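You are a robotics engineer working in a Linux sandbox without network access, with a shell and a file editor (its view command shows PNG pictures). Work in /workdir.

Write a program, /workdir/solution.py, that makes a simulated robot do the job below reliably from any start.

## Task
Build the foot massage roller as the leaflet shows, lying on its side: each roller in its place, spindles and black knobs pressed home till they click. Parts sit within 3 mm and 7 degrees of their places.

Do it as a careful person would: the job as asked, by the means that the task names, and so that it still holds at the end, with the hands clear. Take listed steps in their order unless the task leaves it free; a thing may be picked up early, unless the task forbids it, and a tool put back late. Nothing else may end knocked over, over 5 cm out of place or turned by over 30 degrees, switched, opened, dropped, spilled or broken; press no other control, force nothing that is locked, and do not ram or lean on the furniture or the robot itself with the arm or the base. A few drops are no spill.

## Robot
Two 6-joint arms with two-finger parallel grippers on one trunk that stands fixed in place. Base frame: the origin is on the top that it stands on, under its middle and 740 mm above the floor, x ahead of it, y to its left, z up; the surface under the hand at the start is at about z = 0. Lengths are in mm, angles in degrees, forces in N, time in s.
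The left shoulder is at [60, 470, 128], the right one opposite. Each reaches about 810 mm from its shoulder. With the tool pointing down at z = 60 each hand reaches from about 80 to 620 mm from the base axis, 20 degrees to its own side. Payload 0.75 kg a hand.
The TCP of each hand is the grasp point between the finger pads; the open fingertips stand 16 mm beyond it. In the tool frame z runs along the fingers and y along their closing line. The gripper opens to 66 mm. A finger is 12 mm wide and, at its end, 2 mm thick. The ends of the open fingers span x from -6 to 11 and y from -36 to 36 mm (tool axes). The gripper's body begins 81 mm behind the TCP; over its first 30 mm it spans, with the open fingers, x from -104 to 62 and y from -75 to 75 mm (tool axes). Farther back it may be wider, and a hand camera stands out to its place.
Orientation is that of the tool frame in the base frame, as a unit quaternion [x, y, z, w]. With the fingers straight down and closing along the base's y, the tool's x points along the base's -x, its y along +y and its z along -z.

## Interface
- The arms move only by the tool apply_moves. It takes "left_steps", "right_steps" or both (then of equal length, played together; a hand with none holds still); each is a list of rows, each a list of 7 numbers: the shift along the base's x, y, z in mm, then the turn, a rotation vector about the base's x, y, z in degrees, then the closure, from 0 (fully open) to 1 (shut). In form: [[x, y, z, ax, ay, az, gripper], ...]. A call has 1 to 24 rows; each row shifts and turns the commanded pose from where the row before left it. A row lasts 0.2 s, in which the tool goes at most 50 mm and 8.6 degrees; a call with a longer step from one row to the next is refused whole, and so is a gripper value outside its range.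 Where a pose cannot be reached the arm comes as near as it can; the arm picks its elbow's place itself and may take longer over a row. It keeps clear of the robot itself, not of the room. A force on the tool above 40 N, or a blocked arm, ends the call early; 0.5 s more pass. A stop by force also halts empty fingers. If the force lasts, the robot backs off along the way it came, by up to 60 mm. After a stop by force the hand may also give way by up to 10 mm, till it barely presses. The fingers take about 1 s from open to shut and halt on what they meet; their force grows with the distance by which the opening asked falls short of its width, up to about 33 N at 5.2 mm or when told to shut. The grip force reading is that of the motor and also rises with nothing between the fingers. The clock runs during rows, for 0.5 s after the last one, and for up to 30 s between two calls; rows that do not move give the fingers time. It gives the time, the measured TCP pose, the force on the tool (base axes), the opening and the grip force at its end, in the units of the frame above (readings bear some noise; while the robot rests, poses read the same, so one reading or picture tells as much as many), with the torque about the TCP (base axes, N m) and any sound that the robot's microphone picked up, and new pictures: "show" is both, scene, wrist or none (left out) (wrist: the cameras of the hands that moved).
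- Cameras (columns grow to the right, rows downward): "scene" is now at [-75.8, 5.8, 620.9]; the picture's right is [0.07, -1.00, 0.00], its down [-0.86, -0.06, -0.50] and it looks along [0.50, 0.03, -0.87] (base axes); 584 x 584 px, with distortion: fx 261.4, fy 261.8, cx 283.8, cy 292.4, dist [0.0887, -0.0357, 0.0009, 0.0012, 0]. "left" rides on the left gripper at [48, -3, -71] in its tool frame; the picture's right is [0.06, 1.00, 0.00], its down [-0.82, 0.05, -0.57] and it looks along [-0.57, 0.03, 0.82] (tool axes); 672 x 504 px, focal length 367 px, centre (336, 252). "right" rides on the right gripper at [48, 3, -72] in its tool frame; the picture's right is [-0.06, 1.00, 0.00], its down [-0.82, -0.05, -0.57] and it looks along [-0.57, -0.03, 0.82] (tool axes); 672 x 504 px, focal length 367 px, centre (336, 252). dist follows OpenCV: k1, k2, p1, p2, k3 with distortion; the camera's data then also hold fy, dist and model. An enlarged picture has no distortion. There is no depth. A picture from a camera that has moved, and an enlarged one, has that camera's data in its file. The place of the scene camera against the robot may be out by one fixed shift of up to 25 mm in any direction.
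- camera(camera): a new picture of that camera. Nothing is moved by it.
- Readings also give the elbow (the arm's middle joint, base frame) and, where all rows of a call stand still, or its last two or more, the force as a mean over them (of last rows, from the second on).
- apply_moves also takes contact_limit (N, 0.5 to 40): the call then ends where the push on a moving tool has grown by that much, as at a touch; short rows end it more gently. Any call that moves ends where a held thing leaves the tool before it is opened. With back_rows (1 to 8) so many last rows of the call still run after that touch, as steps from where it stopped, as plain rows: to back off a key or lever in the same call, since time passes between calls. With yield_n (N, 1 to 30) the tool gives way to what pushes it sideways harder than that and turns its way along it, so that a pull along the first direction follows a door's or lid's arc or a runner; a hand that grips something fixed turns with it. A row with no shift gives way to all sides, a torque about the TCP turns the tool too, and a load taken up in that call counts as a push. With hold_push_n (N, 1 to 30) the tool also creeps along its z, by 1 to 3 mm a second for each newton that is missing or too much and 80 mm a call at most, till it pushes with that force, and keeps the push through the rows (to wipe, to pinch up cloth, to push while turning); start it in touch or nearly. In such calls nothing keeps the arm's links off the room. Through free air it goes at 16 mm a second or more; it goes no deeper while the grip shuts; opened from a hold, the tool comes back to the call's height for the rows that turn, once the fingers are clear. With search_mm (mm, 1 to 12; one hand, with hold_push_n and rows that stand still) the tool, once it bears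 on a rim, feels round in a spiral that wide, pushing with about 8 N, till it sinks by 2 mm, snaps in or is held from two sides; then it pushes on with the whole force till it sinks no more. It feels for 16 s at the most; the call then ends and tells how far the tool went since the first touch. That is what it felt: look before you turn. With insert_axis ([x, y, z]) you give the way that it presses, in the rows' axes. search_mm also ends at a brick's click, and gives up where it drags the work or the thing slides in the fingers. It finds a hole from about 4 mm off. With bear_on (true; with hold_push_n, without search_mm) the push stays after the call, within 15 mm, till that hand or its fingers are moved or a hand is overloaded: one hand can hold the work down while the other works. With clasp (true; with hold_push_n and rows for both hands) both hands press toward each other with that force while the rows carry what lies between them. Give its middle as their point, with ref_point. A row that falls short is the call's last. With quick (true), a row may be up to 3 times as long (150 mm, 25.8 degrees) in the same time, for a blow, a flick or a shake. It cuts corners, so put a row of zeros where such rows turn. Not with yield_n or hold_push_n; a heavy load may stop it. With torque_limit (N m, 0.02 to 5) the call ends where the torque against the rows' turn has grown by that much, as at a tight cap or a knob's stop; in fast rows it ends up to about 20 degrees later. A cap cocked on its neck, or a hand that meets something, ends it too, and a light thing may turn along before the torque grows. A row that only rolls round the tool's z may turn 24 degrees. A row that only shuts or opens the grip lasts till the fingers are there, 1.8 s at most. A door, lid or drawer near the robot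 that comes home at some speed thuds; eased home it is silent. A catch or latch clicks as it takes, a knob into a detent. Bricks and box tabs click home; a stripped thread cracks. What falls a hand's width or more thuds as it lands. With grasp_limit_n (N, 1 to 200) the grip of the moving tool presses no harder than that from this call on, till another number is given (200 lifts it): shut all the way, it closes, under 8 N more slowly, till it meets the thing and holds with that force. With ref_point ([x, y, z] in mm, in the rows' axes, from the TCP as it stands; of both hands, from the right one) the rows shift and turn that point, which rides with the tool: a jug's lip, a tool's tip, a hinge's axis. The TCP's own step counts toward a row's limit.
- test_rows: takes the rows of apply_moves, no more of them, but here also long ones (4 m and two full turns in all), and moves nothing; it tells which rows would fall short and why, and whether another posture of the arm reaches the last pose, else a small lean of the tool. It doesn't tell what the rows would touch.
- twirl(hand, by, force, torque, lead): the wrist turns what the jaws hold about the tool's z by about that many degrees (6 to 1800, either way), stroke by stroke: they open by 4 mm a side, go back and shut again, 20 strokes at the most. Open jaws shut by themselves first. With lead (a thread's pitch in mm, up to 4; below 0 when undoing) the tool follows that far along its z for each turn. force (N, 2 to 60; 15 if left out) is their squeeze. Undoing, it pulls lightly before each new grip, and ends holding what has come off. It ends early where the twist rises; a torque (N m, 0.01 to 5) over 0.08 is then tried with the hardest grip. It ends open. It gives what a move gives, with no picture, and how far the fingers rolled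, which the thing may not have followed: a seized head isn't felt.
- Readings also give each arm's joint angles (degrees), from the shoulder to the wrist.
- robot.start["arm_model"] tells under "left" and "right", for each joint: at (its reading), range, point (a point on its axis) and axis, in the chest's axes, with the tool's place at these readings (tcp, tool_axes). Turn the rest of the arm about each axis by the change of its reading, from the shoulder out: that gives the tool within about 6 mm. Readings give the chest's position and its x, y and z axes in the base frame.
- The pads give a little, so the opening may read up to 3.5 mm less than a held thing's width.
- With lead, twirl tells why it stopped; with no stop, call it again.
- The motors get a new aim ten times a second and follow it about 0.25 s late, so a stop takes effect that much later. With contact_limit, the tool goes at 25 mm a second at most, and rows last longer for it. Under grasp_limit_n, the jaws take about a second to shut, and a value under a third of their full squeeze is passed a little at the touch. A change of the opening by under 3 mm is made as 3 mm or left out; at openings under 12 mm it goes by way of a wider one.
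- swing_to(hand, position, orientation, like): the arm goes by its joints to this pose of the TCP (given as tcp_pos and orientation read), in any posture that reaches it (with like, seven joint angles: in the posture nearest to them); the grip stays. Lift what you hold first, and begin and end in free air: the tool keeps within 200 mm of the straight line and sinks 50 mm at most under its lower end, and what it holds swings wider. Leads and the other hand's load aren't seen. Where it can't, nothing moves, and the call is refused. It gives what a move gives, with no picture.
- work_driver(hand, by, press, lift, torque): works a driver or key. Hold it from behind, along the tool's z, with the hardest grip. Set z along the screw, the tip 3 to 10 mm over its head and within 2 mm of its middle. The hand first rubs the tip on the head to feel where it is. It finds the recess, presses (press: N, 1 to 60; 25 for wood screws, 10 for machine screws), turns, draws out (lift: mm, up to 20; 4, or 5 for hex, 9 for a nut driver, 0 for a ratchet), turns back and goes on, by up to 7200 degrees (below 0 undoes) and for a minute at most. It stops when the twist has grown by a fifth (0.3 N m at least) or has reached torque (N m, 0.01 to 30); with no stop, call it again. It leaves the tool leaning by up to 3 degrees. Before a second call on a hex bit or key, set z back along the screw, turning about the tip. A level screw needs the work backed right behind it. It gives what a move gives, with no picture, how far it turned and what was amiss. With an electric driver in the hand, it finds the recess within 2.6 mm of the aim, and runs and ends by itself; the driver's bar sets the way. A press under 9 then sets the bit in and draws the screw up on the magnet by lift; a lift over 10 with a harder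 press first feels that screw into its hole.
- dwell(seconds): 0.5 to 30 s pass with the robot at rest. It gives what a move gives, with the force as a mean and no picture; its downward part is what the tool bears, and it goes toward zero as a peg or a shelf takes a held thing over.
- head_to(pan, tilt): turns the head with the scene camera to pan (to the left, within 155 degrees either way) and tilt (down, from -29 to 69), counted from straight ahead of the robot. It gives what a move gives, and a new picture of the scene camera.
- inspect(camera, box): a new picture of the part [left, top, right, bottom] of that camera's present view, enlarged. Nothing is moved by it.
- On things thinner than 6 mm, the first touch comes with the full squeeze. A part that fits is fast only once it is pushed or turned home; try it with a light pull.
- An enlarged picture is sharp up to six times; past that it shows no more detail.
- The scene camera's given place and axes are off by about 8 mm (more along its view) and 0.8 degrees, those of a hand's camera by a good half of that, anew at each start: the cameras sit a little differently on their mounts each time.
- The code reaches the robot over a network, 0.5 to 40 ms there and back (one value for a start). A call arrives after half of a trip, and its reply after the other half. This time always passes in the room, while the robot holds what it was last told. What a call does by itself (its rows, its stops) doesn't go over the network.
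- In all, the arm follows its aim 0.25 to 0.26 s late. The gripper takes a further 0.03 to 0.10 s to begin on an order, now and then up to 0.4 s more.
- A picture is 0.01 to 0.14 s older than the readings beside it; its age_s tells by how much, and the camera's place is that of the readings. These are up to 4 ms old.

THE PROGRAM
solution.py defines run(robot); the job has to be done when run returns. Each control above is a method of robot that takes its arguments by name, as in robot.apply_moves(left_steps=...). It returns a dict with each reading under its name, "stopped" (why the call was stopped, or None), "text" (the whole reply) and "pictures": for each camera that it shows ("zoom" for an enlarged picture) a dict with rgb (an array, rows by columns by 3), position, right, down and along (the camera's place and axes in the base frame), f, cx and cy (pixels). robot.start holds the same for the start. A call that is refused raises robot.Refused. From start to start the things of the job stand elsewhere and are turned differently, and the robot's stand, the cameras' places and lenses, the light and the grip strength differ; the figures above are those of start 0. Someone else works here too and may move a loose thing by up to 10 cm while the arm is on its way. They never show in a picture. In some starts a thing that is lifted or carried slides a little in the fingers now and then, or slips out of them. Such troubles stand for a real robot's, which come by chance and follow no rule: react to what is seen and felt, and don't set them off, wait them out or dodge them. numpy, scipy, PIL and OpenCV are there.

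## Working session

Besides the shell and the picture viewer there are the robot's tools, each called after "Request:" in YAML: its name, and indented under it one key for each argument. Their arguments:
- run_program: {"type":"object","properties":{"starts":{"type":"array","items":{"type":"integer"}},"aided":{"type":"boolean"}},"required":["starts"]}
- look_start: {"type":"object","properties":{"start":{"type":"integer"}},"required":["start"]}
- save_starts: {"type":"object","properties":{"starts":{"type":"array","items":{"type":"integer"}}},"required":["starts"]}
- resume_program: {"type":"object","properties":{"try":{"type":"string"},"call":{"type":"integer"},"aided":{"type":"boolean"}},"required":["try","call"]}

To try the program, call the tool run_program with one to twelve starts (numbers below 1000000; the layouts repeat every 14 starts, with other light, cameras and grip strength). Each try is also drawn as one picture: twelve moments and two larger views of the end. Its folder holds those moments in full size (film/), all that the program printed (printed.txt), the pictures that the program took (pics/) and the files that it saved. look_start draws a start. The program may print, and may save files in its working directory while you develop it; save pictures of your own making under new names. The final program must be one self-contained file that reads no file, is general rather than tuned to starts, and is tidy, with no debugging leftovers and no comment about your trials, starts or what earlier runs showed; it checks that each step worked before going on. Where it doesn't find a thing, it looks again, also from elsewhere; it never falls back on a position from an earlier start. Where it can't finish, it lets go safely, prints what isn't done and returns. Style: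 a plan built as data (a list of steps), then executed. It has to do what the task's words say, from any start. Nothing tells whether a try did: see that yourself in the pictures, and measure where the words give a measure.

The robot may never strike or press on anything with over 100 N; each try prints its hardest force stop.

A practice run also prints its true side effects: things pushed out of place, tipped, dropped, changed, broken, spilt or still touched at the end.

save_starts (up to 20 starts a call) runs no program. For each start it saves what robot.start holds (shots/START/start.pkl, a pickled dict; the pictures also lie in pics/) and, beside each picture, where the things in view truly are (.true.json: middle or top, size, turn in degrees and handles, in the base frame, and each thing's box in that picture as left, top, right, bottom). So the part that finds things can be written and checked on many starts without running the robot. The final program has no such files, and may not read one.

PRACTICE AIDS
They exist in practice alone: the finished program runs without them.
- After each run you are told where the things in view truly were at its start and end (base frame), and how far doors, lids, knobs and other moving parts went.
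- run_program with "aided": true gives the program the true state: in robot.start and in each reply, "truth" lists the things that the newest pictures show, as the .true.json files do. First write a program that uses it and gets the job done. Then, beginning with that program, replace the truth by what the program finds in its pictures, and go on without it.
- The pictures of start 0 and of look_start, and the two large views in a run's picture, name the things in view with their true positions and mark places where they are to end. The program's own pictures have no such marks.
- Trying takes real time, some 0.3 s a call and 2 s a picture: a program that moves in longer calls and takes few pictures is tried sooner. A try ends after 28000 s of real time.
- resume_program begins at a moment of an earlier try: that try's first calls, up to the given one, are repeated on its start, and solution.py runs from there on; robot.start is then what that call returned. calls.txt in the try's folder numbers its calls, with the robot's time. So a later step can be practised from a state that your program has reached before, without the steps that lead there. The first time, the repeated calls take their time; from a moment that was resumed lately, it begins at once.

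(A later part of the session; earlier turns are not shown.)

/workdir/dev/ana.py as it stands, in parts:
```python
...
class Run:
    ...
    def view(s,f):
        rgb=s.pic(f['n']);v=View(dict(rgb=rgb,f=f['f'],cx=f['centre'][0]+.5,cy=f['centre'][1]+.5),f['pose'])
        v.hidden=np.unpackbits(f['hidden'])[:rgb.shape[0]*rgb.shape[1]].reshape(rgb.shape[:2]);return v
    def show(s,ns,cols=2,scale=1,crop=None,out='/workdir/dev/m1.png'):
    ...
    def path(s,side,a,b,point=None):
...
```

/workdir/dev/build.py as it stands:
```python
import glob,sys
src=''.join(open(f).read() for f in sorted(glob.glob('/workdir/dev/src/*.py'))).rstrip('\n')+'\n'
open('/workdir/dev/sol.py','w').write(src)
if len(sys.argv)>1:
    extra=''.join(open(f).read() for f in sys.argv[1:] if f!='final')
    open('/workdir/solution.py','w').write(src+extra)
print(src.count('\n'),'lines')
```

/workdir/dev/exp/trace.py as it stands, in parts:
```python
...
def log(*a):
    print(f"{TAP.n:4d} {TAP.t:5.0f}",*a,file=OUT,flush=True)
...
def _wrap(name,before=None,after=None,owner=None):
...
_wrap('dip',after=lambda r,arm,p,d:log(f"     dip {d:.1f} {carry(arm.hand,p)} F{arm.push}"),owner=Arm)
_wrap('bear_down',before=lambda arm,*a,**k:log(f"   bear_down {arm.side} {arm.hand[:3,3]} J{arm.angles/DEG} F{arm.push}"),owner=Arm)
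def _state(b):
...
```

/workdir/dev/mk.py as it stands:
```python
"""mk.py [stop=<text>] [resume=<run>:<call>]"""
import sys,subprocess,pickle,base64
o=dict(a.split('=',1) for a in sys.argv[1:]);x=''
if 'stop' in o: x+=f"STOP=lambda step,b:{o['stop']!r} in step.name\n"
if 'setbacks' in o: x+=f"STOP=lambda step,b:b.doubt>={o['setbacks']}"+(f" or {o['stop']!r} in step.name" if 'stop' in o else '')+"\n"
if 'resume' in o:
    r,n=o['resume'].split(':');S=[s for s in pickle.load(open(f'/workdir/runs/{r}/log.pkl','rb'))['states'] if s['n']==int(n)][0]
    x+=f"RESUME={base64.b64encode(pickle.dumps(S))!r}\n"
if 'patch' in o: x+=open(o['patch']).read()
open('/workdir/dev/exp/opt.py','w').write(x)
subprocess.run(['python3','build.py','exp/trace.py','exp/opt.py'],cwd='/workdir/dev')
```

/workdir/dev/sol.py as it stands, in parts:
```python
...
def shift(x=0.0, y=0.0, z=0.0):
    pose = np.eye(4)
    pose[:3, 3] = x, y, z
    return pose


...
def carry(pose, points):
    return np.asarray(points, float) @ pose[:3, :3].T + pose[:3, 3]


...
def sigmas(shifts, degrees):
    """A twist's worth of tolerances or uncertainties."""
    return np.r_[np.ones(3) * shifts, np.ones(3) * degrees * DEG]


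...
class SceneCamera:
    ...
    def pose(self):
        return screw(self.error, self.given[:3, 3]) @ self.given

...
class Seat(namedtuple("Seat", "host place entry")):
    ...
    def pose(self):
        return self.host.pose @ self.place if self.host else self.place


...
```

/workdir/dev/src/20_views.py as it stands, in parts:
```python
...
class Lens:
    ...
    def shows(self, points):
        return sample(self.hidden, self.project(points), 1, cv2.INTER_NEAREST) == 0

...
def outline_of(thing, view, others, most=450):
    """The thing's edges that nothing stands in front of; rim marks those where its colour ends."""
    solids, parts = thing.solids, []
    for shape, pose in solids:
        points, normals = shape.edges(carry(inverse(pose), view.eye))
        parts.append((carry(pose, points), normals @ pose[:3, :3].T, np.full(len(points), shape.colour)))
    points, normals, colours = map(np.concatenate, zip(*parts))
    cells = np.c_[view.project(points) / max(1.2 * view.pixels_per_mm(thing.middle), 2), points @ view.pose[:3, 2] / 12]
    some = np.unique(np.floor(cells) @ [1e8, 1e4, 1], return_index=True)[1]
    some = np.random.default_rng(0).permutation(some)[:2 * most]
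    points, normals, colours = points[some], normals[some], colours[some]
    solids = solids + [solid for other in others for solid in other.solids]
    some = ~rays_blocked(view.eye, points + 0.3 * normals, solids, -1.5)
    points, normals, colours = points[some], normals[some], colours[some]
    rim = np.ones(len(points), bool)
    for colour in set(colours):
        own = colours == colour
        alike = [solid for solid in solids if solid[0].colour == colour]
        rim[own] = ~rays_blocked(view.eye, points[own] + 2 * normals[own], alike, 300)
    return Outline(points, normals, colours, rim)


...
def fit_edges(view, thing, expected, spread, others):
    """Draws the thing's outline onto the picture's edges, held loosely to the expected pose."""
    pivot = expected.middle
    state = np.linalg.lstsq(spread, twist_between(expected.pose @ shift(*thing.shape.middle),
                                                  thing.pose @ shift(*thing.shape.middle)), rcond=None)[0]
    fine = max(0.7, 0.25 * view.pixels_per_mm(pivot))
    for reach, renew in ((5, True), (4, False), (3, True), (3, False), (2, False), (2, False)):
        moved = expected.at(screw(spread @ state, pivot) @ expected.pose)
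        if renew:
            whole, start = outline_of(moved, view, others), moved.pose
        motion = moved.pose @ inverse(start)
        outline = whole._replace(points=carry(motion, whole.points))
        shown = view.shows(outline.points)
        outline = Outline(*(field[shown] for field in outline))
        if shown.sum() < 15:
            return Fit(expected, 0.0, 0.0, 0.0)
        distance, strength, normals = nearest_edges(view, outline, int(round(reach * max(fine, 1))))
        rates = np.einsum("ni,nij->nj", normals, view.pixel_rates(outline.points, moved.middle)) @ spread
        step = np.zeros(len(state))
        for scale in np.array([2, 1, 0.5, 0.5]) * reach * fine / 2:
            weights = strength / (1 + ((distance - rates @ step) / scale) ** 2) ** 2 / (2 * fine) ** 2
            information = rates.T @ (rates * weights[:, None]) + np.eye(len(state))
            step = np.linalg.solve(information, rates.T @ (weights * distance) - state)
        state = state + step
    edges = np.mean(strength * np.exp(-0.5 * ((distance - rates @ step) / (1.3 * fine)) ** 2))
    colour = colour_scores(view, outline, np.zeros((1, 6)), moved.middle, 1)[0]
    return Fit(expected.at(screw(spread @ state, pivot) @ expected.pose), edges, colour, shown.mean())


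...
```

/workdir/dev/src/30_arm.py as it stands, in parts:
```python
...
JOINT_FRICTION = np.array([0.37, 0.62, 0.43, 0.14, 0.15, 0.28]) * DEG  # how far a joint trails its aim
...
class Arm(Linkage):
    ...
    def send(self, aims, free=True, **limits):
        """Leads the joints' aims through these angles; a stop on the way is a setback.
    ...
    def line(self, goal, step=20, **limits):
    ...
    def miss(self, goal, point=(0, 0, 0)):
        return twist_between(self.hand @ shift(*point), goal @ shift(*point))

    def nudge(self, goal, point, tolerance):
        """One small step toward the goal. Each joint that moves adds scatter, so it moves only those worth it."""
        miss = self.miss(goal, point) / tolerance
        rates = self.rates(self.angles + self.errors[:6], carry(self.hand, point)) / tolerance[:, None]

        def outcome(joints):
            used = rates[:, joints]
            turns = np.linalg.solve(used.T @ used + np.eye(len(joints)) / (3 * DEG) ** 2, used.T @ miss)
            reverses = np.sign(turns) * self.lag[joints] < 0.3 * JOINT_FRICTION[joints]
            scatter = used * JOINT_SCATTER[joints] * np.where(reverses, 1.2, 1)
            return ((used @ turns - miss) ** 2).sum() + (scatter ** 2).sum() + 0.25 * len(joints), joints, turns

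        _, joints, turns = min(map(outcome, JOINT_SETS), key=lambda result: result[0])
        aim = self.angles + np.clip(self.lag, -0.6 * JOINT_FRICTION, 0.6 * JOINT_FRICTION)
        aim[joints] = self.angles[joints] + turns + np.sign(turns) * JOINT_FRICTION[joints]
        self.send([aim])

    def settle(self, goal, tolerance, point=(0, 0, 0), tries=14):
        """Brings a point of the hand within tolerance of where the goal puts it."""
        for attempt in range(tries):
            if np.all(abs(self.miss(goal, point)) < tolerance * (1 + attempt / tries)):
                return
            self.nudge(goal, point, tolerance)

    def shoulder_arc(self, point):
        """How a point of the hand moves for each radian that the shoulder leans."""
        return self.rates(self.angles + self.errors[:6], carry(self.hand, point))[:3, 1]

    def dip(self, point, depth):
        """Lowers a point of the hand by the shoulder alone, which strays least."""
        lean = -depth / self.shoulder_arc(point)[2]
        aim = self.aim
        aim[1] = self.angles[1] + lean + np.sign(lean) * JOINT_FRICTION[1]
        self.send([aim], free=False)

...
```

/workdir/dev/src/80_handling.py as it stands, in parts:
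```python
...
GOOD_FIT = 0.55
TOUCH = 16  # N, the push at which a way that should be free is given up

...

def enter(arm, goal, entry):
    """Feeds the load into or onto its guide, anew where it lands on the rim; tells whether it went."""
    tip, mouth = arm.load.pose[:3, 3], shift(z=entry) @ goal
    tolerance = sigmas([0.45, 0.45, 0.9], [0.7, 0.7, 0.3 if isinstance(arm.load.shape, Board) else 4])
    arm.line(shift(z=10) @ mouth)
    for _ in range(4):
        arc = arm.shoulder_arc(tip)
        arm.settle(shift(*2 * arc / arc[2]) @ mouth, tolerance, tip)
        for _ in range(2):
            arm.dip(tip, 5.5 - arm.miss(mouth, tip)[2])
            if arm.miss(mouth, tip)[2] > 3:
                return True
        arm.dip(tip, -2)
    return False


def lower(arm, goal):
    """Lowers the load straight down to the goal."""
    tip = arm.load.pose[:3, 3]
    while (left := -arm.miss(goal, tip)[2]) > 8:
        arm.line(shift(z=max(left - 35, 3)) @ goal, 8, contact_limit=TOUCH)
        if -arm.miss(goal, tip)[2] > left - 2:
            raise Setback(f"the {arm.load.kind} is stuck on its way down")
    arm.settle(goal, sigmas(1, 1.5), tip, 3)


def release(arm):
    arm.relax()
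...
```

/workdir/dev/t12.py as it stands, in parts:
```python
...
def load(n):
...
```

Request:
resume_program:
  try: "028_start5"
  call: 224

```text
start 5: the program ran to its end; ended at 581 s after 132 calls; force stops 0; side effects: none; picture: runs/033_start5/film.png
truly, at the start (base frame, mm): dark cheek middle [225.0, -6.0, 8.0], turned -79.0 degrees; pale cheek middle [102.0, -75.0, 7.0], turned -87.0 degrees; ball roller middle [196.0, 312.0, 18.0], turned -117.0 degrees; ribbed roller middle [43.0, 124.0, 18.0], turned -71.0 degrees; ball roller middle [194.0, 214.0, 18.0], turned -95.0 degrees; ribbed roller middle [194.0, -163.0, 18.0], turned -81.0 degrees; studded roller middle [21.0, 246.0, 18.0], turned -104.0 degrees; ribbed roller middle [126.0, 188.0, 18.0], turned -75.0 degrees; spool roller middle [29.0, -111.0, 27.0], turned -79.0 degrees; spool roller middle [222.0, -355.0, 27.0], turned -114.0 degrees; studded roller middle [57.0, -229.0, 18.0], turned -99.0 degrees; ball roller middle [187.0, -238.0, 18.0], turned -80.0 degrees; studded roller middle [205.0, -296.0, 18.0], turned -72.0 degrees; wooden spindle middle [330.0, 307.0, 78.0], turned -105.0 degrees; end knob middle [253.0, -191.0, 10.0], turned -76.0 degrees; wooden spindle middle [318.0, 265.0, 78.0], turned -105.0 degrees
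truly, at the end (base frame, mm): dark cheek middle [224.0, -6.0, 8.0], turned -79.0 degrees; pale cheek middle [378.0, -382.0, 7.0], turned 10.0 degrees; ball roller middle [196.0, 312.0, 18.0], turned -117.0 degrees; ribbed roller middle [43.0, 124.0, 18.0], turned -71.0 degrees; ball roller middle [194.0, 214.0, 18.0], turned -95.0 degrees; ribbed roller middle [318.0, -48.0, 18.0], turned -92.0 degrees; studded roller middle [21.0, 246.0, 18.0], turned -104.0 degrees; ribbed roller middle [126.0, 188.0, 18.0], turned -75.0 degrees; spool roller middle [29.0, -111.0, 27.0], turned -79.0 degrees; spool roller middle [222.0, -355.0, 27.0], turned -114.0 degrees; studded roller middle [57.0, -229.0, 18.0], turned -99.0 degrees; ball roller middle [187.0, -238.0, 18.0], turned -80.0 degrees; studded roller middle [205.0, -296.0, 18.0], turned -72.0 degrees; wooden spindle middle [294.0, 181.0, 78.0], turned -111.0 degrees; end knob middle [253.0, -191.0, 10.0], turned -76.0 degrees; wooden spindle middle [317.0, 265.0, 78.0], turned -106.0 degrees
spindle 3: the dark cheek is not where it was
spindle 3: the dark cheek is not where it was
halted
```

```bash
cd /workdir/runs; cut -c1-150 033*/trace.txt
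```

```text
 226     0   survey 21 missing {} lying [] cheek [228.6  -5.   -0. ]
 226     0 STEP spindle 2 (cpu 1)
 226     0   move spindle [307.7 221.9  78. ] left tilt0 J[-45.4   2.6 108.4   0.1  69.8  59.7] -> dark cheek [228.8  20.5   5.5]
 230   418     spot spindle e0.91 c0.53 s1.00 d[-0.5 -0.9 -0.1][-0.6  0.1  0. ]
 232   422      settled[ 0.6 -0.3  1.4 -0.4  0.1  0.2] F1.6
 233   422     spot spindle e0.93 c0.59 s1.00 d[-0.2  0.4  0.1][ 0.   0.1 -0. ]
 234   424      settled[ 1.2 -0.2 -0.1 -0.2  0.1  0. ] F4.1
 236   426      settled[ 0.4  0.6 -0.7 -0.2  0.   0. ] F1.2
 237   427    took gap 8.6
 241   432     measure_load spindle e0.89 c0.49 s0.46 d[ 0.5  0.9 -0.7][ 0.2 -0.3  0. ]
 241   432     measure_load spindle e0.46 c0.62 s0.88 d[ 2.2  9.  -2.3][ 6.7 -2.5  0.1]
 241   432     measure_host dark cheek e0.96 c0.91 s0.26 d[-0.5 -0.4 -0.1][-0. -0. -0.]
 247   439      settled[-0.5 -0.4 -1.2 -0.5 -0.3 -1.7] F-0.6
 248   440      dip 8.7 [227.8  21.3  14.7] F2.1
 249   441      dip 4.4 [227.4  21.9  11.1] F1.7
 249   441    enter True miss[ 0.9 -1.7  4.7 -1.5 -1.  -1.8] F1.7
 250   441     measure_load spindle e0.79 c0.66 s0.46 d[0.1 0.2 0.2][-0.2 -0.2 -0. ]
 252   443      settled[ 0.3 -0.4 -0.1 -1.1 -0.8 -0.2] F1.6
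 252   443    lowered miss[ 0.3 -0.4 -0.1 -1.1 -0.8 -0.2] F1.6 J[-69.2  28.6  70.1  -0.8  83.6  39.8]
 259   453   survey 20 missing {} lying [] cheek [227.9  -5.6  -0.1]
 259   453 STEP pressing home spindle 2 (cpu 5)
 263   461     measure_host dark cheek e0.86 c0.77 s0.77 d[-0.4  0.1  0.7][-0.1 -0.1  0.1]
 268   466      settled[ 0.2  0.5  0.4  1.  -0.5 -0.2] F0.7
 269   466    bear_down left [226.6  20.7 150.9] J[-69.4  24.8  66.7  -0.8  88.6  60.4] F3.8
 273   470    ! snap None
 279   479   survey 20 missing {} lying [] cheek [227.9  -5.6  -0.1]
 279   479 STEP spindle 3 (cpu 6)
 279   479   move spindle [330.5 307.   78. ] left tilt10 J[-25.8  -7.  120.2  -9.7  62.9  63.8] -> dark cheek [237.6 -29.1   5.4]
 283   487     spot spindle e0.89 c0.68 s1.00 d[-0.5  0.1  0. ][-0.1  0.1 -0. ]
 284   490      settled[ 1.2 -0.5  0.3 -0.   0.1 -0.1] F3.6
 285   490     spot spindle e0.95 c0.80 s1.00 d[-0.1 -0.1 -0.2][ 0.1  0.  -0. ]
 286   492      settled[ 1.3 -0.6 -0.4  0.2 -0.2 -0.1] F5.0
 288   494      settled[-0.5 -0.4  0.4  0.  -0.2 -0.1] F1.9
 289   495    took gap 8.6
 294   505     measure_load spindle e0.97 c0.90 s0.52 d[-0.  -0.1  0.8][0.2 0.  0. ]
 294   505     measure_host dark cheek e0.93 c0.77 s0.08 d[-0.3  0.1  0. ][ 0.  -0.   0.1]
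 294   505   SETBACK the dark cheek is not where it was
 298   510     measure_load spindle e0.94 c0.85 s0.52 d[ 0.  -0.6 -0.1][-0.4  0.   0. ]
 298   510     measure_host rack e0.96 c0.98 s0.22 d[-0.7  0.2 -0.3][ 0. -0.  0.]
 306   518      settled[ 0.1  0.4 -1.  -0.3 -0.5  2.7] F-1.6
 307   519      dip 8.5 [293.3 180.5  34.8] F-1.2
 307   519    enter True miss[ 1.6 -0.6  4.8 -1.1 -1.4  3. ] F-1.2
 308   519     measure_load spindle e0.93 c0.80 s0.51 d[ 0.1 -0.1  0.1][-0.3 -0.2  0. ]
 311   523      settled[-0.2  0.6 -0.2  0.2 -0.3 -0.4] F6.2
 311   523    lowered miss[-0.2  0.6 -0.2  0.2 -0.3 -0.4] F6.2 J[-46.8   2.7 108.7  -8.6  63.2  51.7]
 318   532   survey 20 missing {} lying [] cheek [227.9  -5.6  -0.1]
 318   532 STEP spindle 3 (cpu 9)
 318   532   move spindle [294.6 180.   77.9] left tilt10 J[-47.1   2.4 109.3  -8.3  62.8  52. ] -> dark cheek [237.6 -29.2   5.4]
 322   540     spot spindle e0.92 c0.84 s1.00 d[-0.3 -1.7 -0.3][-1.   0.1  0. ]
 323   543      settled[-1.  -1.1  0.3 -0.4 -0.   0.1] F3.8
 324   543     spot spindle e0.95 c0.86 s1.00 d[-0.1  0.1  0.2][ 0.1  0.  -0. ]
 326   546      settled[ 0.9  0.3  0.1  0.6  0.2 -0.2] F2.0
 331   550      settled[ 0.2  0.6  0.7  0.5  0.1 -0. ] F1.8
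 332   552    took gap 8.7
 337   558     measure_load spindle e0.96 c0.89 s0.53 d[-0.5  2.   0.8][1.1 0.2 0. ]
 337   558     measure_host dark cheek e0.91 c0.82 s0.10 d[-0.3 -0.  -0. ][-0. -0.  0.]
 337   558   SETBACK the dark cheek is not where it was
 340   563     measure_load spindle e0.95 c0.85 s0.54 d[ 0.  -0.8 -0.1][-0.5  0.   0. ]
 340   563     measure_host rack e0.97 c0.98 s0.21 d[-0.9  0.5 -0.4][ 0.   0.  -0.1]
 343   566      settled[-0.1  0.2 -0.6 -0.4 -0.7 -0. ] F-1.0
 344   567      dip 8.1 [293.8 180.1  34.3] F-0.3
 344   567    enter True miss[ 0.   0.4  5.1 -1.  -1.3  0.3] F-0.3
 345   567     measure_load spindle e0.92 c0.80 s0.54 d[-0.   0.1 -0. ][0. 0. 0.]
 348   571      settled[-0.  -0.9 -0.3 -0.1 -0.3  0. ] F0.0
 348   571    lowered miss[-0.  -0.9 -0.3 -0.1 -0.3  0. ] F0.0 J[-46.8   2.3 109.4  -9.   62.5  52.6]
 356   581   survey 20 missing {} lying [] cheek [227.9  -5.6  -0.1]
 356   581 STEP spindle 3 (cpu 12)
```

```bash
cd /workdir/dev; cat > sub.py <<'EOF'
def sub(f,a,b):
    s=open('/workdir/dev/src/'+f).read();assert s.count(a)==1,(f,a,s.count(a));open('/workdir/dev/src/'+f,'w').write(s.replace(a,b))
def between(f,a,b,new):
    s=open('/workdir/dev/src/'+f).read();i=s.index(a);j=s.index(b,i) if b else len(s);open('/workdir/dev/src/'+f,'w').write(s[:i]+new+s[j:])
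EOF
python3 - <<'EOF'
from sub import *
sub('20_views.py','''    some = np.random.default_rng(0).permutation(some)[:2 * most]
''','''    some = np.random.default_rng(0).permutation(some)
    if len(some) > 2 * most:
        some = some[np.argsort(~view.shows(points[some]), kind="stable")[:2 * most]]
''')
sub('20_views.py','''edges, colour, shown.mean())''','''edges, colour, shown.sum() / min(len(shown), 300))''')
EOF
python3 mk.py setbacks=2 resume=033_start5:279
```

```text
1841 lines
```

Request:
resume_program:
  try: "033_start5"
  call: 279

```text
start 5: the program ran to its end; ended at 919 s after 363 calls; force stops 0; side effects: none; picture: runs/034_start5/film.png
truly, at the start (base frame, mm): dark cheek middle [225.0, -6.0, 8.0], turned -79.0 degrees; pale cheek middle [102.0, -75.0, 7.0], turned -87.0 degrees; ball roller middle [196.0, 312.0, 18.0], turned -117.0 degrees; ribbed roller middle [43.0, 124.0, 18.0], turned -71.0 degrees; ball roller middle [194.0, 214.0, 18.0], turned -95.0 degrees; ribbed roller middle [194.0, -163.0, 18.0], turned -81.0 degrees; studded roller middle [21.0, 246.0, 18.0], turned -104.0 degrees; ribbed roller middle [126.0, 188.0, 18.0], turned -75.0 degrees; spool roller middle [29.0, -111.0, 27.0], turned -79.0 degrees; spool roller middle [222.0, -355.0, 27.0], turned -114.0 degrees; studded roller middle [57.0, -229.0, 18.0], turned -99.0 degrees; ball roller middle [187.0, -238.0, 18.0], turned -80.0 degrees; studded roller middle [205.0, -296.0, 18.0], turned -72.0 degrees; wooden spindle middle [330.0, 307.0, 78.0], turned -105.0 degrees; end knob middle [253.0, -191.0, 10.0], turned -76.0 degrees; wooden spindle middle [318.0, 265.0, 78.0], turned -105.0 degrees
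truly, at the end (base frame, mm): dark cheek middle [223.0, -6.0, 8.0], turned -79.0 degrees; pale cheek middle [378.0, -382.0, 7.0], turned 10.0 degrees; ball roller middle [196.0, 312.0, 18.0], turned -117.0 degrees; ribbed roller middle [43.0, 124.0, 18.0], turned -71.0 degrees; ball roller middle [212.0, 68.0, 34.0], turned -96.0 degrees; ribbed roller middle [318.0, -48.0, 18.0], turned -92.0 degrees; studded roller middle [21.0, 246.0, 18.0], turned -104.0 degrees; ribbed roller middle [226.0, 20.0, 34.0], turned -23.0 degrees; spool roller middle [29.0, -111.0, 27.0], turned -79.0 degrees; spool roller middle [329.0, -204.0, 27.0], turned -138.0 degrees; studded roller middle [57.0, -229.0, 18.0], turned -99.0 degrees; ball roller middle [187.0, -238.0, 18.0], turned -80.0 degrees; studded roller middle [205.0, -296.0, 18.0], turned -72.0 degrees; wooden spindle middle [236.0, -29.0, 76.0], turned -92.0 degrees; end knob middle [253.0, -191.0, 10.0], turned -76.0 degrees; wooden spindle middle [241.0, -79.0, 76.0], turned 176.0 degrees
the spool roller of layer 1 on spindle 3: the right arm was stopped: stopped in row 3 (right hand): the force on the tool changed by as much as was asked; the commanded pose now lies on the row's line, as far along as the tool got
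the spool roller of layer 1 on spindle 3: the right arm was stopped: stopped in row 3 (right hand): the force on the tool changed by as much as was asked; the commanded pose now lies on the row's line, as far along as the tool got
halted
```

```bash
cd /workdir/runs; cut -c1-150 034*/trace.txt | grep -v "spot\|settled" | cut -c1-130
```

```text
 281     0   survey 20 missing {} lying [] cheek [227.9  -5.6  -0.1]
 281     0 STEP spindle 3 (cpu 1)
 281     0   move spindle [330.5 307.   78. ] left tilt10 J[-25.8  -7.  120.2  -9.7  62.8  63.8] -> dark cheek [237.6 -29.1   5.4]
 294   498    took gap 8.6
 299   508     measure_load spindle e0.96 c0.89 s0.53 d[-0.1  0.1  1.1][0.1 0.1 0. ]
 299   508     measure_host dark cheek e0.92 c0.86 s0.30 d[-0.4  0.1 -0.2][ 0. -0.  0.]
 309   517      dip 6.2 [238.2 -31.1  16.1] F5.1
 310   518      dip 5.9 [238.2 -31.   16.1] F2.6
 311   519      dip -2.0 [238.5 -31.3  19.3] F1.8
 318   526      dip 8.8 [237.1 -29.9  16. ] F2.7
 319   526      dip 5.8 [237.3 -29.8  16. ] F4.9
 320   527      dip -2.0 [235.8 -27.3  16. ] F-4.8
 334   540      dip 7.2 [236.6 -28.   15.9] F4.3
 335   541      dip 5.7 [236.6 -28.1  15.9] F4.8
 336   542      dip -2.0 [236.4 -27.5  15.9] F0.1
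 343   549      dip 6.2 [238.1 -29.3  15.9] F6.6
 344   550      dip 5.7 [238.3 -30.2  15.9] F4.9
 345   551      dip -2.0 [237.7 -29.8  15.9] F0.0
 345   551    enter False miss[-0.4  0.8 -0.2 -0.6 -0.1 -3.7] F0.0
 349   554     measure_load spindle e0.96 c0.85 s0.49 d[ 0.3 -1.2  0.3][-2.5 -0.6 -0. ]
 349   554     measure_host dark cheek e0.93 c0.86 s0.31 d[-1.   0.2 -0. ][ 0. -0. -0.]
 360   564      dip 7.8 [235.9 -25.8  10.5] F-1.5
 360   564    enter True miss[ 0.7 -3.2  5.4 -1.6  0.1  1.8] F-1.5
 361   564     measure_load spindle e0.94 c0.92 s0.48 d[ 0.1 -0.3  0.2][-1.  -0.3 -0. ]
 363   566    lowered miss[ 0.2 -0.4 -0.2 -0.6  0.2  0.4] F-0.2 J[-70.1  33.3  62.6  -0.8  79.    9.3]
 370   578   survey 19 missing {} lying [] cheek [227.5  -6.2  -0.1]
 370   578 STEP pressing home spindle 3 (cpu 4)
 374   586     measure_host dark cheek e0.77 c0.86 s1.03 d[-0.1 -0.6  0.4][-0.2  0.1 -0.1]
 381   592    bear_down right [238.1 -29.5 150.3] J[ 68.   23.9  68.1   1.   88.  -60.8] F2.3
 385   596    ! snap None
 391   605   survey 19 missing {} lying [] cheek [227.4  -6.4  -0.1]
 391   605 STEP spindle 4 (cpu 5)
 391   605   move spindle [317.7 265.   77.9] left tilt20 J[-48.   -8.9 124.1  19.9  54.9 -63.2] -> dark cheek [241.5 -80.1   5.4]
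 400   619    took gap 8.6
 405   628     measure_load spindle e0.97 c0.82 s0.64 d[-0.1 -0.   0.3][0.3 0.2 0. ]
 405   628     measure_host dark cheek e0.92 c0.93 s0.65 d[-0.3  0.4  0.1][-0.   0.  -0.1]
 414   637      dip 7.9 [241.  -78.7  11.8] F1.6
 414   637    enter True miss[ 0.1 -1.   4.2 -0.8 -0.8 -0.6] F1.6
 415   637     measure_load spindle e0.82 c0.72 s0.63 d[0.  0.1 0. ][-0.4 -0.1  0. ]
 418   640    lowered miss[-0.7  0.7 -0.8 -0.4 -0.8 -0.7] F4.0 J[-70.3  34.3  62.5  -3.7  64.9   9.1]
 426   652   survey 18 missing {} lying [] cheek [227.6  -6.3  -0.2]
 426   652 STEP pressing home spindle 4 (cpu 7)
 430   660     measure_host dark cheek e0.83 c0.90 s2.31 d[-0.3 -0.5  0.5][-0.   0.2  0.1]
 435   664    bear_down right [242.3 -80.8 150.2] J[64.4 15.6 80.9  0.6 84.9 54.5] F2.1
 439   668    ! snap None
 445   676   survey 18 missing {} lying [] cheek [227.5  -6.3  -0.2]
 445   676 STEP the ball roller of layer 1 on spindle 1 (cpu 8)
 445   676   move ball roller [195.3 213.7  18. ] left tilt0 J[-61.9   1.7 129.7   0.   49.6  -2.8] -> dark cheek [213.3  67.3  15
 454   691    took gap 35.1
 458   697     measure_load ball roller e0.92 c0.71 s0.83 d[-0.4  0.8  0.7][ 0.7 -0.5  0. ]
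 458   697     measure_host dark cheek e0.86 c0.83 s1.04 d[-0.3 -0.1  0.7][-0.1 -0.1  0. ]
 466   705      dip 7.1 [213.6  66.2 146.3] F5.9
 467   706      dip 3.5 [213.6  66.2 146.1] F6.0
 468   706      dip -2.0 [212.5  67.3 148.3] F-1.0
 470   708      dip 8.0 [213.4  66.9 144.6] F0.0
 470   708    enter True miss[-0.4  0.3  3.7 -0.3 -0.6 -0.2] F0.0
 471   708     measure_load ball roller e0.93 c0.60 s0.82 d[ 0.  -0.1 -0.1][ 0.9  0.3 -0. ]
 475   715    lowered miss[-0.2 -0.3  0.1  0.1  0.3  0.2] F3.2 J[-68.7  18.4  93.8  -0.6  66.7   0.8]
 482   726   survey 17 missing {} lying [] cheek [227.3  -5.5  -0.2]
 482   726 STEP the ribbed roller of layer 1 on spindle 2 (cpu 11)
 482   726   move ribbed roller [127.3 187.6  18. ] left tilt10 J[-70.   -0.2 132.8 -13.4  46.3  82.6] -> dark cheek [227.6  20.  
 493   744    took gap 30.6
 497   750     measure_load ribbed roller e0.90 c0.91 s0.66 d[-0.1 -0.5  0.2][ 0.3  0.2 -0. ]
 497   750     measure_host dark cheek e0.89 c0.76 s0.59 d[-0.6  0.4  0.3][0.1 0.1 0.1]
 502   755      dip 6.4 [227.1  20.2 146.4] F2.0
 503   756      dip 3.8 [227.2  20.2 142.8] F1.1
 503   756    enter True miss[-0.2  0.3  5.3 -0.5 -0.2 -1. ] F1.1
 504   756     measure_load ribbed roller e0.88 c0.87 s0.66 d[0.  0.1 0.1][ 0.  -0.1  0. ]
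 508   763    lowered miss[-0.5 -0.6 -0.8  0.1  0.1 -0.1] F3.5 J[-67.9  21.3  87.9  -4.1  62.1  23.1]
 516   774   survey 16 missing {} lying [] cheek [227.3  -6.   -0.2]
 516   774 STEP the spool roller of layer 1 on spindle 3 (cpu 14)
 516   774   move spool roller [ 222.5 -355.5   27. ] right tilt0 J[ 35.5 -16.4 147.1   0.5  49.8 -29.8] -> dark cheek [236.8 -29.
 524   787    took gap 27.2
 528   793     measure_load spool roller e0.97 c0.83 s0.58 d[-0.1  0.3  0.1][ 0. -0.  0.]
 528   793     measure_host dark cheek e0.76 c0.79 s0.95 d[-0.2  0.2  0.2][0.1 0.1 0.1]
 537   802      dip 6.3 [238.  -28.5 145.7] F1.9
 538   803      dip 3.3 [238.  -28.5 145.5] F1.2
 539   804      dip -2.0 [238.  -28.5 145.2] F-1.2
 545   810      dip 8.7 [237.  -28.1 145.8] F2.3
 546   811      dip 3.4 [237.2 -28.2 143.8] F0.8
 546   811    enter True miss[-0.6 -1.2  4.1  0.3 -1.1  1.1] F0.8
 547   811     measure_load spool roller e0.97 c0.86 s0.59 d[-0.  0. -0.][-0.  -0.1 -0. ]
 548   812    ! None stopped in row 3 (right hand): the force on the tool changed by as much as was asked; the commanded pose now 
 548   812   SETBACK the right arm was stopped: stopped in row 3 (right hand): the force on the tool changed by as much as was ask
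 553   819     measure_load spool roller e0.88 c0.98 s0.60 d[-0. -0.  0.][-0.  -0.1 -0. ]
 555   822    lowered miss[ 0.5  0.3  0.1 -0.1 -0.3 -0.1] F2.1 J[ 44.3  14.  109.6   1.   56.7  -3.6]
 562   830   survey 16 missing {} lying [] cheek [228.2  -5.6  -0.2]
 562   830 STEP the spool roller of layer 1 on spindle 3 (cpu 17)
 562   830   move spool roller [ 328.4 -205.5   27. ] right tilt0 J[ 44.5  13.9 110.1   0.5  56.6  -7.6] -> dark cheek [238.1 -29.
 572   846    took gap 27.0
 576   852     measure_load spool roller e0.96 c0.84 s0.60 d[-0.4  0.8  0.4][ 0.4 -0.2 -0. ]
 576   852     measure_host dark cheek e0.74 c0.75 s1.05 d[-0.1 -0.2  0.4][0.1 0.1 0.2]
 592   868      dip 7.9 [237.9 -27.8 146.1] F4.3
 593   868      dip 3.5 [237.9 -27.9 146. ] F3.6
 594   869      dip -2.0 [237.7 -29.3 146.3] F-3.2
 609   883      dip 8.4 [238.  -28.7 146.7] F3.5
 610   884      dip 4.1 [237.9 -28.7 146.6] F2.8
 611   885      dip -2.0 [237.9 -29.3 148.3] F-3.6
 626   899      dip 8.7 [238.5 -28.4 143.5] F-1.3
 626   899    enter True miss[-0.4 -0.9  4.6  1.3 -1.7  0.7] F-1.3
 627   899     measure_load spool roller e0.96 c0.86 s0.58 d[ 0.  0. -0.][-0.  -0.1  0. ]
 628   901    ! None stopped in row 3 (right hand): the force on the tool changed by as much as was asked; the commanded pose now 
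 628   901   SETBACK the right arm was stopped: stopped in row 3 (right hand): the force on the tool changed by as much as was ask
 633   908     measure_load spool roller e0.88 c0.98 s0.59 d[-0. -0.  0.][ 0.1 -0.  -0. ]
 635   910    lowered miss[-0.1 -0.2 -0.7  0.2 -0.1  0.2] F3.3 J[ 44.3  14.2 109.1   0.9  57.3  -3.2]
 642   919   survey 16 missing {} lying [] cheek [227.1  -5.9  -0.2]
 642   919 STEP the spool roller of layer 1 on spindle 3 (cpu 20)
```

```bash
cd /workdir/dev; python3 -c "
from ana import *
R=Run('034');R.path('right',547,549);R.path('right',627,629);R.path('left',471,475);R.path('left',504,508);print(np.round(R.calls[548][2]['right_steps'],1));R.show([458,471,528,547],scale=1)"
```

```text
547 camer [237.2 -28.2 143.8] dq 0 F [-0.8, -2.8, 0.8] cmd [0 0 0 0 0 0] 
548 apply [238.3 -28.8 133. ] dq [ 0.   -0.32  2.57 -0.31 -2.53 -0.46] F [1.6, 4.6, -0.4] cmd [ -0.5  -2.  -24.3   1.8  -1.9   1.2] 
549 apply [239.5 -28.9 161.2] dq [-0.02 -0.03 -5.35 -0.2   5.03 -0.01] F [-3.5, -9.1, -7.0] cmd [ 0.6  1.4 30.1 -0.3  0.1  0.1] 
627 camer [238.6 -28.4 143.4] dq 0 F [-2.4, -6.2, -1.3] cmd [0 0 0 0 0 0] 
628 apply [236.2 -29.9 134.9] dq [ 0.32 -0.36  2.22 -0.24 -1.62 -0.04] F [-5.2, -11.2, -6.2] cmd [ -6.7  -2.2 -26.7   2.2  -2.    1.2] 
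629 apply [237.3 -27.6 165.3] dq [-0.04  1.47 -8.2   0.07  7.04  0.06] F [-5.4, -13.7, -7.5] cmd [ 0.6  1.3 28.6 -0.3  0.1  0.1] 
471 camer [213.3  67.1 144.5] dq 0 F [-2.1, 3.6, 0.0] cmd [0 0 0 0 0 0] 
472 apply [213.   67.7 109. ] dq [-0.01  0.05  6.79 -0.02 -7.98  0.18] F [1.1, -3.5, 3.4] cmd [ -1.4   2.  -36.4  -1.   -0.9  -0.2] 
473 apply [214.5  68.9  75. ] dq [-0.02  1.16  5.01  0.48 -6.79  0.02] F [1.5, -1.8, 3.3] cmd [ -0.6   0.3 -34.7  -0.1  -0.5  -0.2] 
474 apply [213.1  68.   55.8] dq [-0.29  1.31  1.92  0.15 -3.22  0.  ] F [2.1, -1.3, 3.8] cmd [ -1.7  -1.2 -19.    0.3   0.2  -0.1] 
475 apply [213.2  67.6  52.8] dq [-0.01  0.39  0.02 -0.01 -0.27 -0.  ] F [0.4, -0.1, 3.2] cmd [ 1.4 -1.  -2.1 -0.1 -0.   0.1] 
504 camer [227.3  20.2 142.9] dq 0 F [-1.2, 3.9, 1.1] cmd [0 0 0 0 0 0] 
505 apply [227.1  20.6 109.8] dq [ 0.09  0.26  6.09 -0.38 -7.05  1.4 ] F [-0.8, -1.5, 4.4] cmd [ -0.8   1.5 -35.7  -0.5  -0.1  -1.4] 
506 apply [227.   20.6  75.1] dq [ 0.02  1.67  4.28 -0.25 -5.87  0.53] F [-0.1, -1.3, 4.0] cmd [ -0.4   0.4 -34.6   0.2   0.1  -0.2] 
507 apply [227.9  20.8  64.3] dq [-0.    0.64  1.13  0.19 -1.79  0.2 ] F [0.3, -0.4, 3.9] cmd [ -0.1  -0.  -10.4   0.2   0.   -0.1] 
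508 apply [227.4  21.   62.4] dq [ 0.01  0.12  0.18 -0.11 -0.18 -0.03] F [1.0, -2.1, 3.5] cmd [-0.4 -0.3 -1.9  0.1  0.2  0.2] 
[[ 0.5 -1.   3.7  1.5 -1.1  0.4  1. ]
 [-0.2 -0.3 -7.   0.1 -0.2  0.2  1. ]
 [-0.2 -0.3 -7.   0.1 -0.2  0.2  1. ]
 [-0.2 -0.3 -7.   0.1 -0.2  0.2  1. ]
 [-0.2 -0.3 -7.   0.1 -0.2  0.2  1. ]
 [ 0.   0.   0.   0.   0.   0.   1. ]]
```

View /workdir/dev/m1.png

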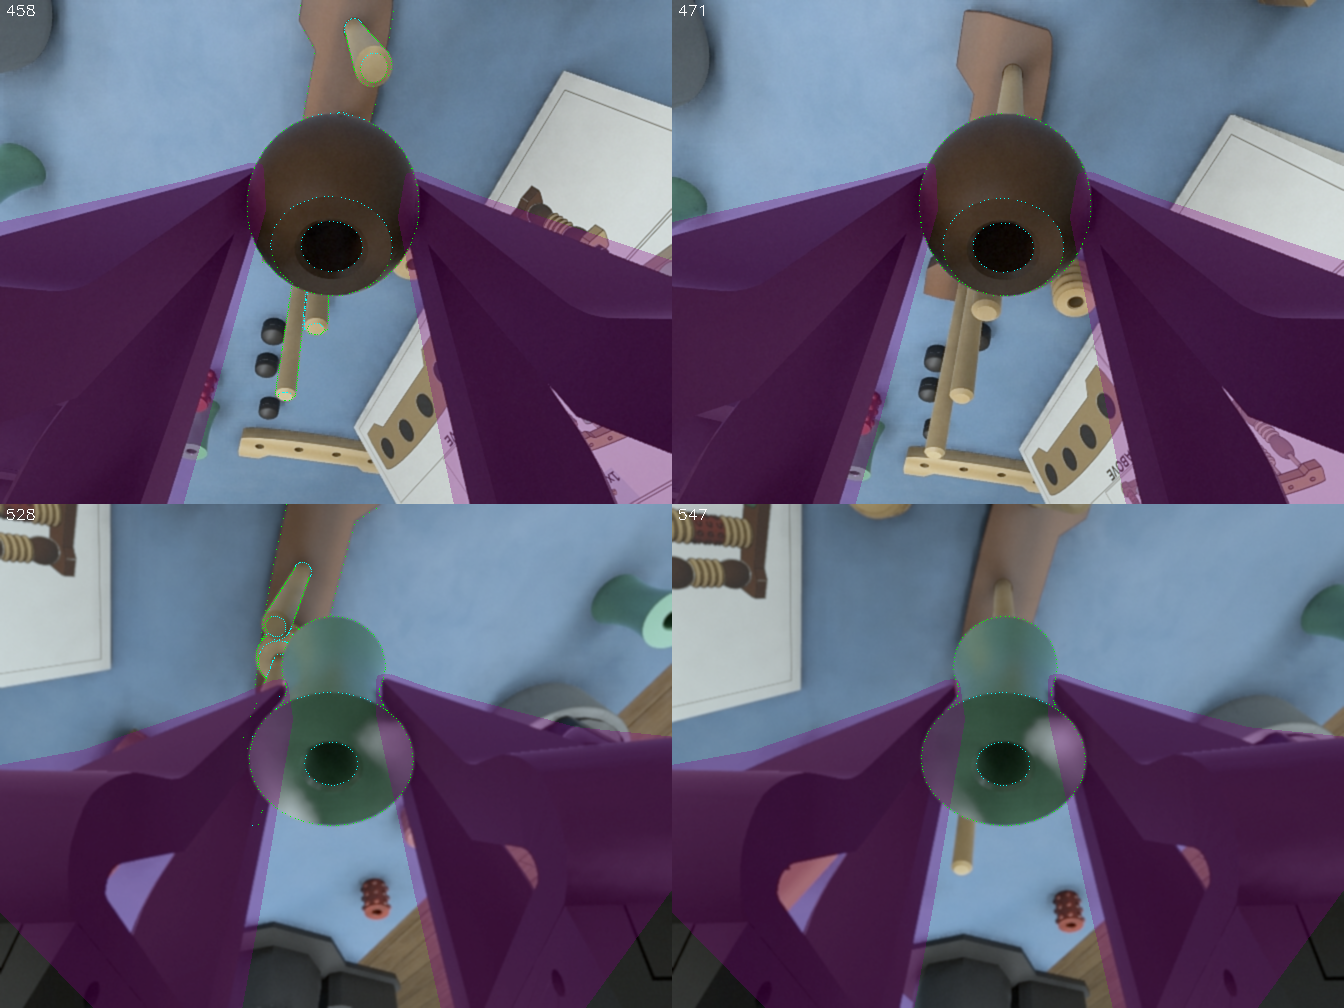

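```bash
cd /workdir/dev; python3 - <<'EOF'
from sub import *
between('80_handling.py','def enter(','def lower(','''def enter(arm, goal, entry):
    """Feeds the load into or onto its guide, anew where it lands on the rim; tells whether it went."""
    tip, mouth = arm.load.pose[:3, 3], shift(z=entry) @ goal
    tolerance = sigmas([0.45, 0.45, 0.9], [0.7, 0.7, 0.3 if isinstance(arm.load.shape, Board) else 4])

    def depth():
        return arm.miss(mouth, tip)[2]

    arm.line(shift(z=10) @ mouth)
    for _ in range(4):
        arc = arm.shoulder_arc(tip)
        arm.settle(shift(*2 * arc / arc[2]) @ mouth, tolerance, tip)
        for _ in range(2):
            if depth() < 1:
                arm.dip(tip, 5.5 - depth())
        for _ in range(3):
            if 0.6 < depth() < 3.5:
                arm.nudge(shift(z=-7) @ mouth, tip, tolerance, free=False)
        if depth() >= 3.5:
            return True
        for _ in range(3):
            if depth() > -1:
                arm.dip(tip, -3.5)
    return False


''')
sub('30_arm.py','def nudge(self, goal, point, tolerance):','def nudge(self, goal, point, tolerance, free=True):')
sub('30_arm.py','''np.sign(turns) * JOINT_FRICTION[joints]
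        self.send([aim])''','''np.sign(turns) * JOINT_FRICTION[joints]
        self.send([aim], free)''')
sub('80_handling.py','TOUCH = 16','TOUCH = 26')
s=open('exp/trace.py').read()
s=s.replace("_wrap('bear_down'","_wrap('nudge',after=lambda r,arm,g,p,t,free=True:free or log(f\"     wiggle {carry(arm.hand,p)} F{arm.push}\"),owner=Arm)\n_wrap('bear_down'")
open('exp/trace.py','w').write(s)
EOF
python3 mk.py setbacks=2 resume=034_start5:516
```

```text
1851 lines
```

Request:
resume_program:
  try: "034_start5"
  call: 516

```text
start 5: the program ran to its end; ended at 1530 s after 553 calls; force stops 0; side effects: none; picture: runs/035_start5/film.png
truly, at the start (base frame, mm): dark cheek middle [225.0, -6.0, 8.0], turned -79.0 degrees; pale cheek middle [102.0, -75.0, 7.0], turned -87.0 degrees; ball roller middle [196.0, 312.0, 18.0], turned -117.0 degrees; ribbed roller middle [43.0, 124.0, 18.0], turned -71.0 degrees; ball roller middle [194.0, 214.0, 18.0], turned -95.0 degrees; ribbed roller middle [194.0, -163.0, 18.0], turned -81.0 degrees; studded roller middle [21.0, 246.0, 18.0], turned -104.0 degrees; ribbed roller middle [126.0, 188.0, 18.0], turned -75.0 degrees; spool roller middle [29.0, -111.0, 27.0], turned -79.0 degrees; spool roller middle [222.0, -355.0, 27.0], turned -114.0 degrees; studded roller middle [57.0, -229.0, 18.0], turned -99.0 degrees; ball roller middle [187.0, -238.0, 18.0], turned -80.0 degrees; studded roller middle [205.0, -296.0, 18.0], turned -72.0 degrees; wooden spindle middle [330.0, 307.0, 78.0], turned -105.0 degrees; end knob middle [253.0, -191.0, 10.0], turned -76.0 degrees; wooden spindle middle [318.0, 265.0, 78.0], turned -105.0 degrees
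truly, at the end (base frame, mm): dark cheek middle [222.0, -10.0, 8.0], turned -79.0 degrees; pale cheek middle [221.0, -9.0, 131.0], turned -79.0 degrees; ribbed roller middle [210.0, 64.0, 70.0], turned -38.0 degrees; ball roller middle [210.0, 64.0, 34.0], turned -96.0 degrees; ribbed roller middle [226.0, 17.0, 106.0], turned -145.0 degrees; studded roller middle [241.0, -82.0, 106.0], turned -32.0 degrees; ribbed roller middle [225.0, 16.0, 34.0], turned -23.0 degrees; spool roller middle [235.0, -32.0, 97.0], turned -143.0 degrees; spool roller middle [236.0, -33.0, 43.0], turned -60.0 degrees; studded roller middle [226.0, 17.0, 70.0], turned -156.0 degrees; ball roller middle [240.0, -83.0, 70.0], turned -38.0 degrees; studded roller middle [240.0, -82.0, 34.0], turned -28.0 degrees; wooden spindle middle [235.0, -32.0, 76.0], turned -92.0 degrees; end knob middle [211.0, 65.0, 148.0], turned -89.0 degrees; wooden spindle middle [240.0, -82.0, 76.0], turned 176.0 degrees; end knob middle [240.0, -82.0, 148.0], turned -109.0 degrees
The foot massage roller is built.
```

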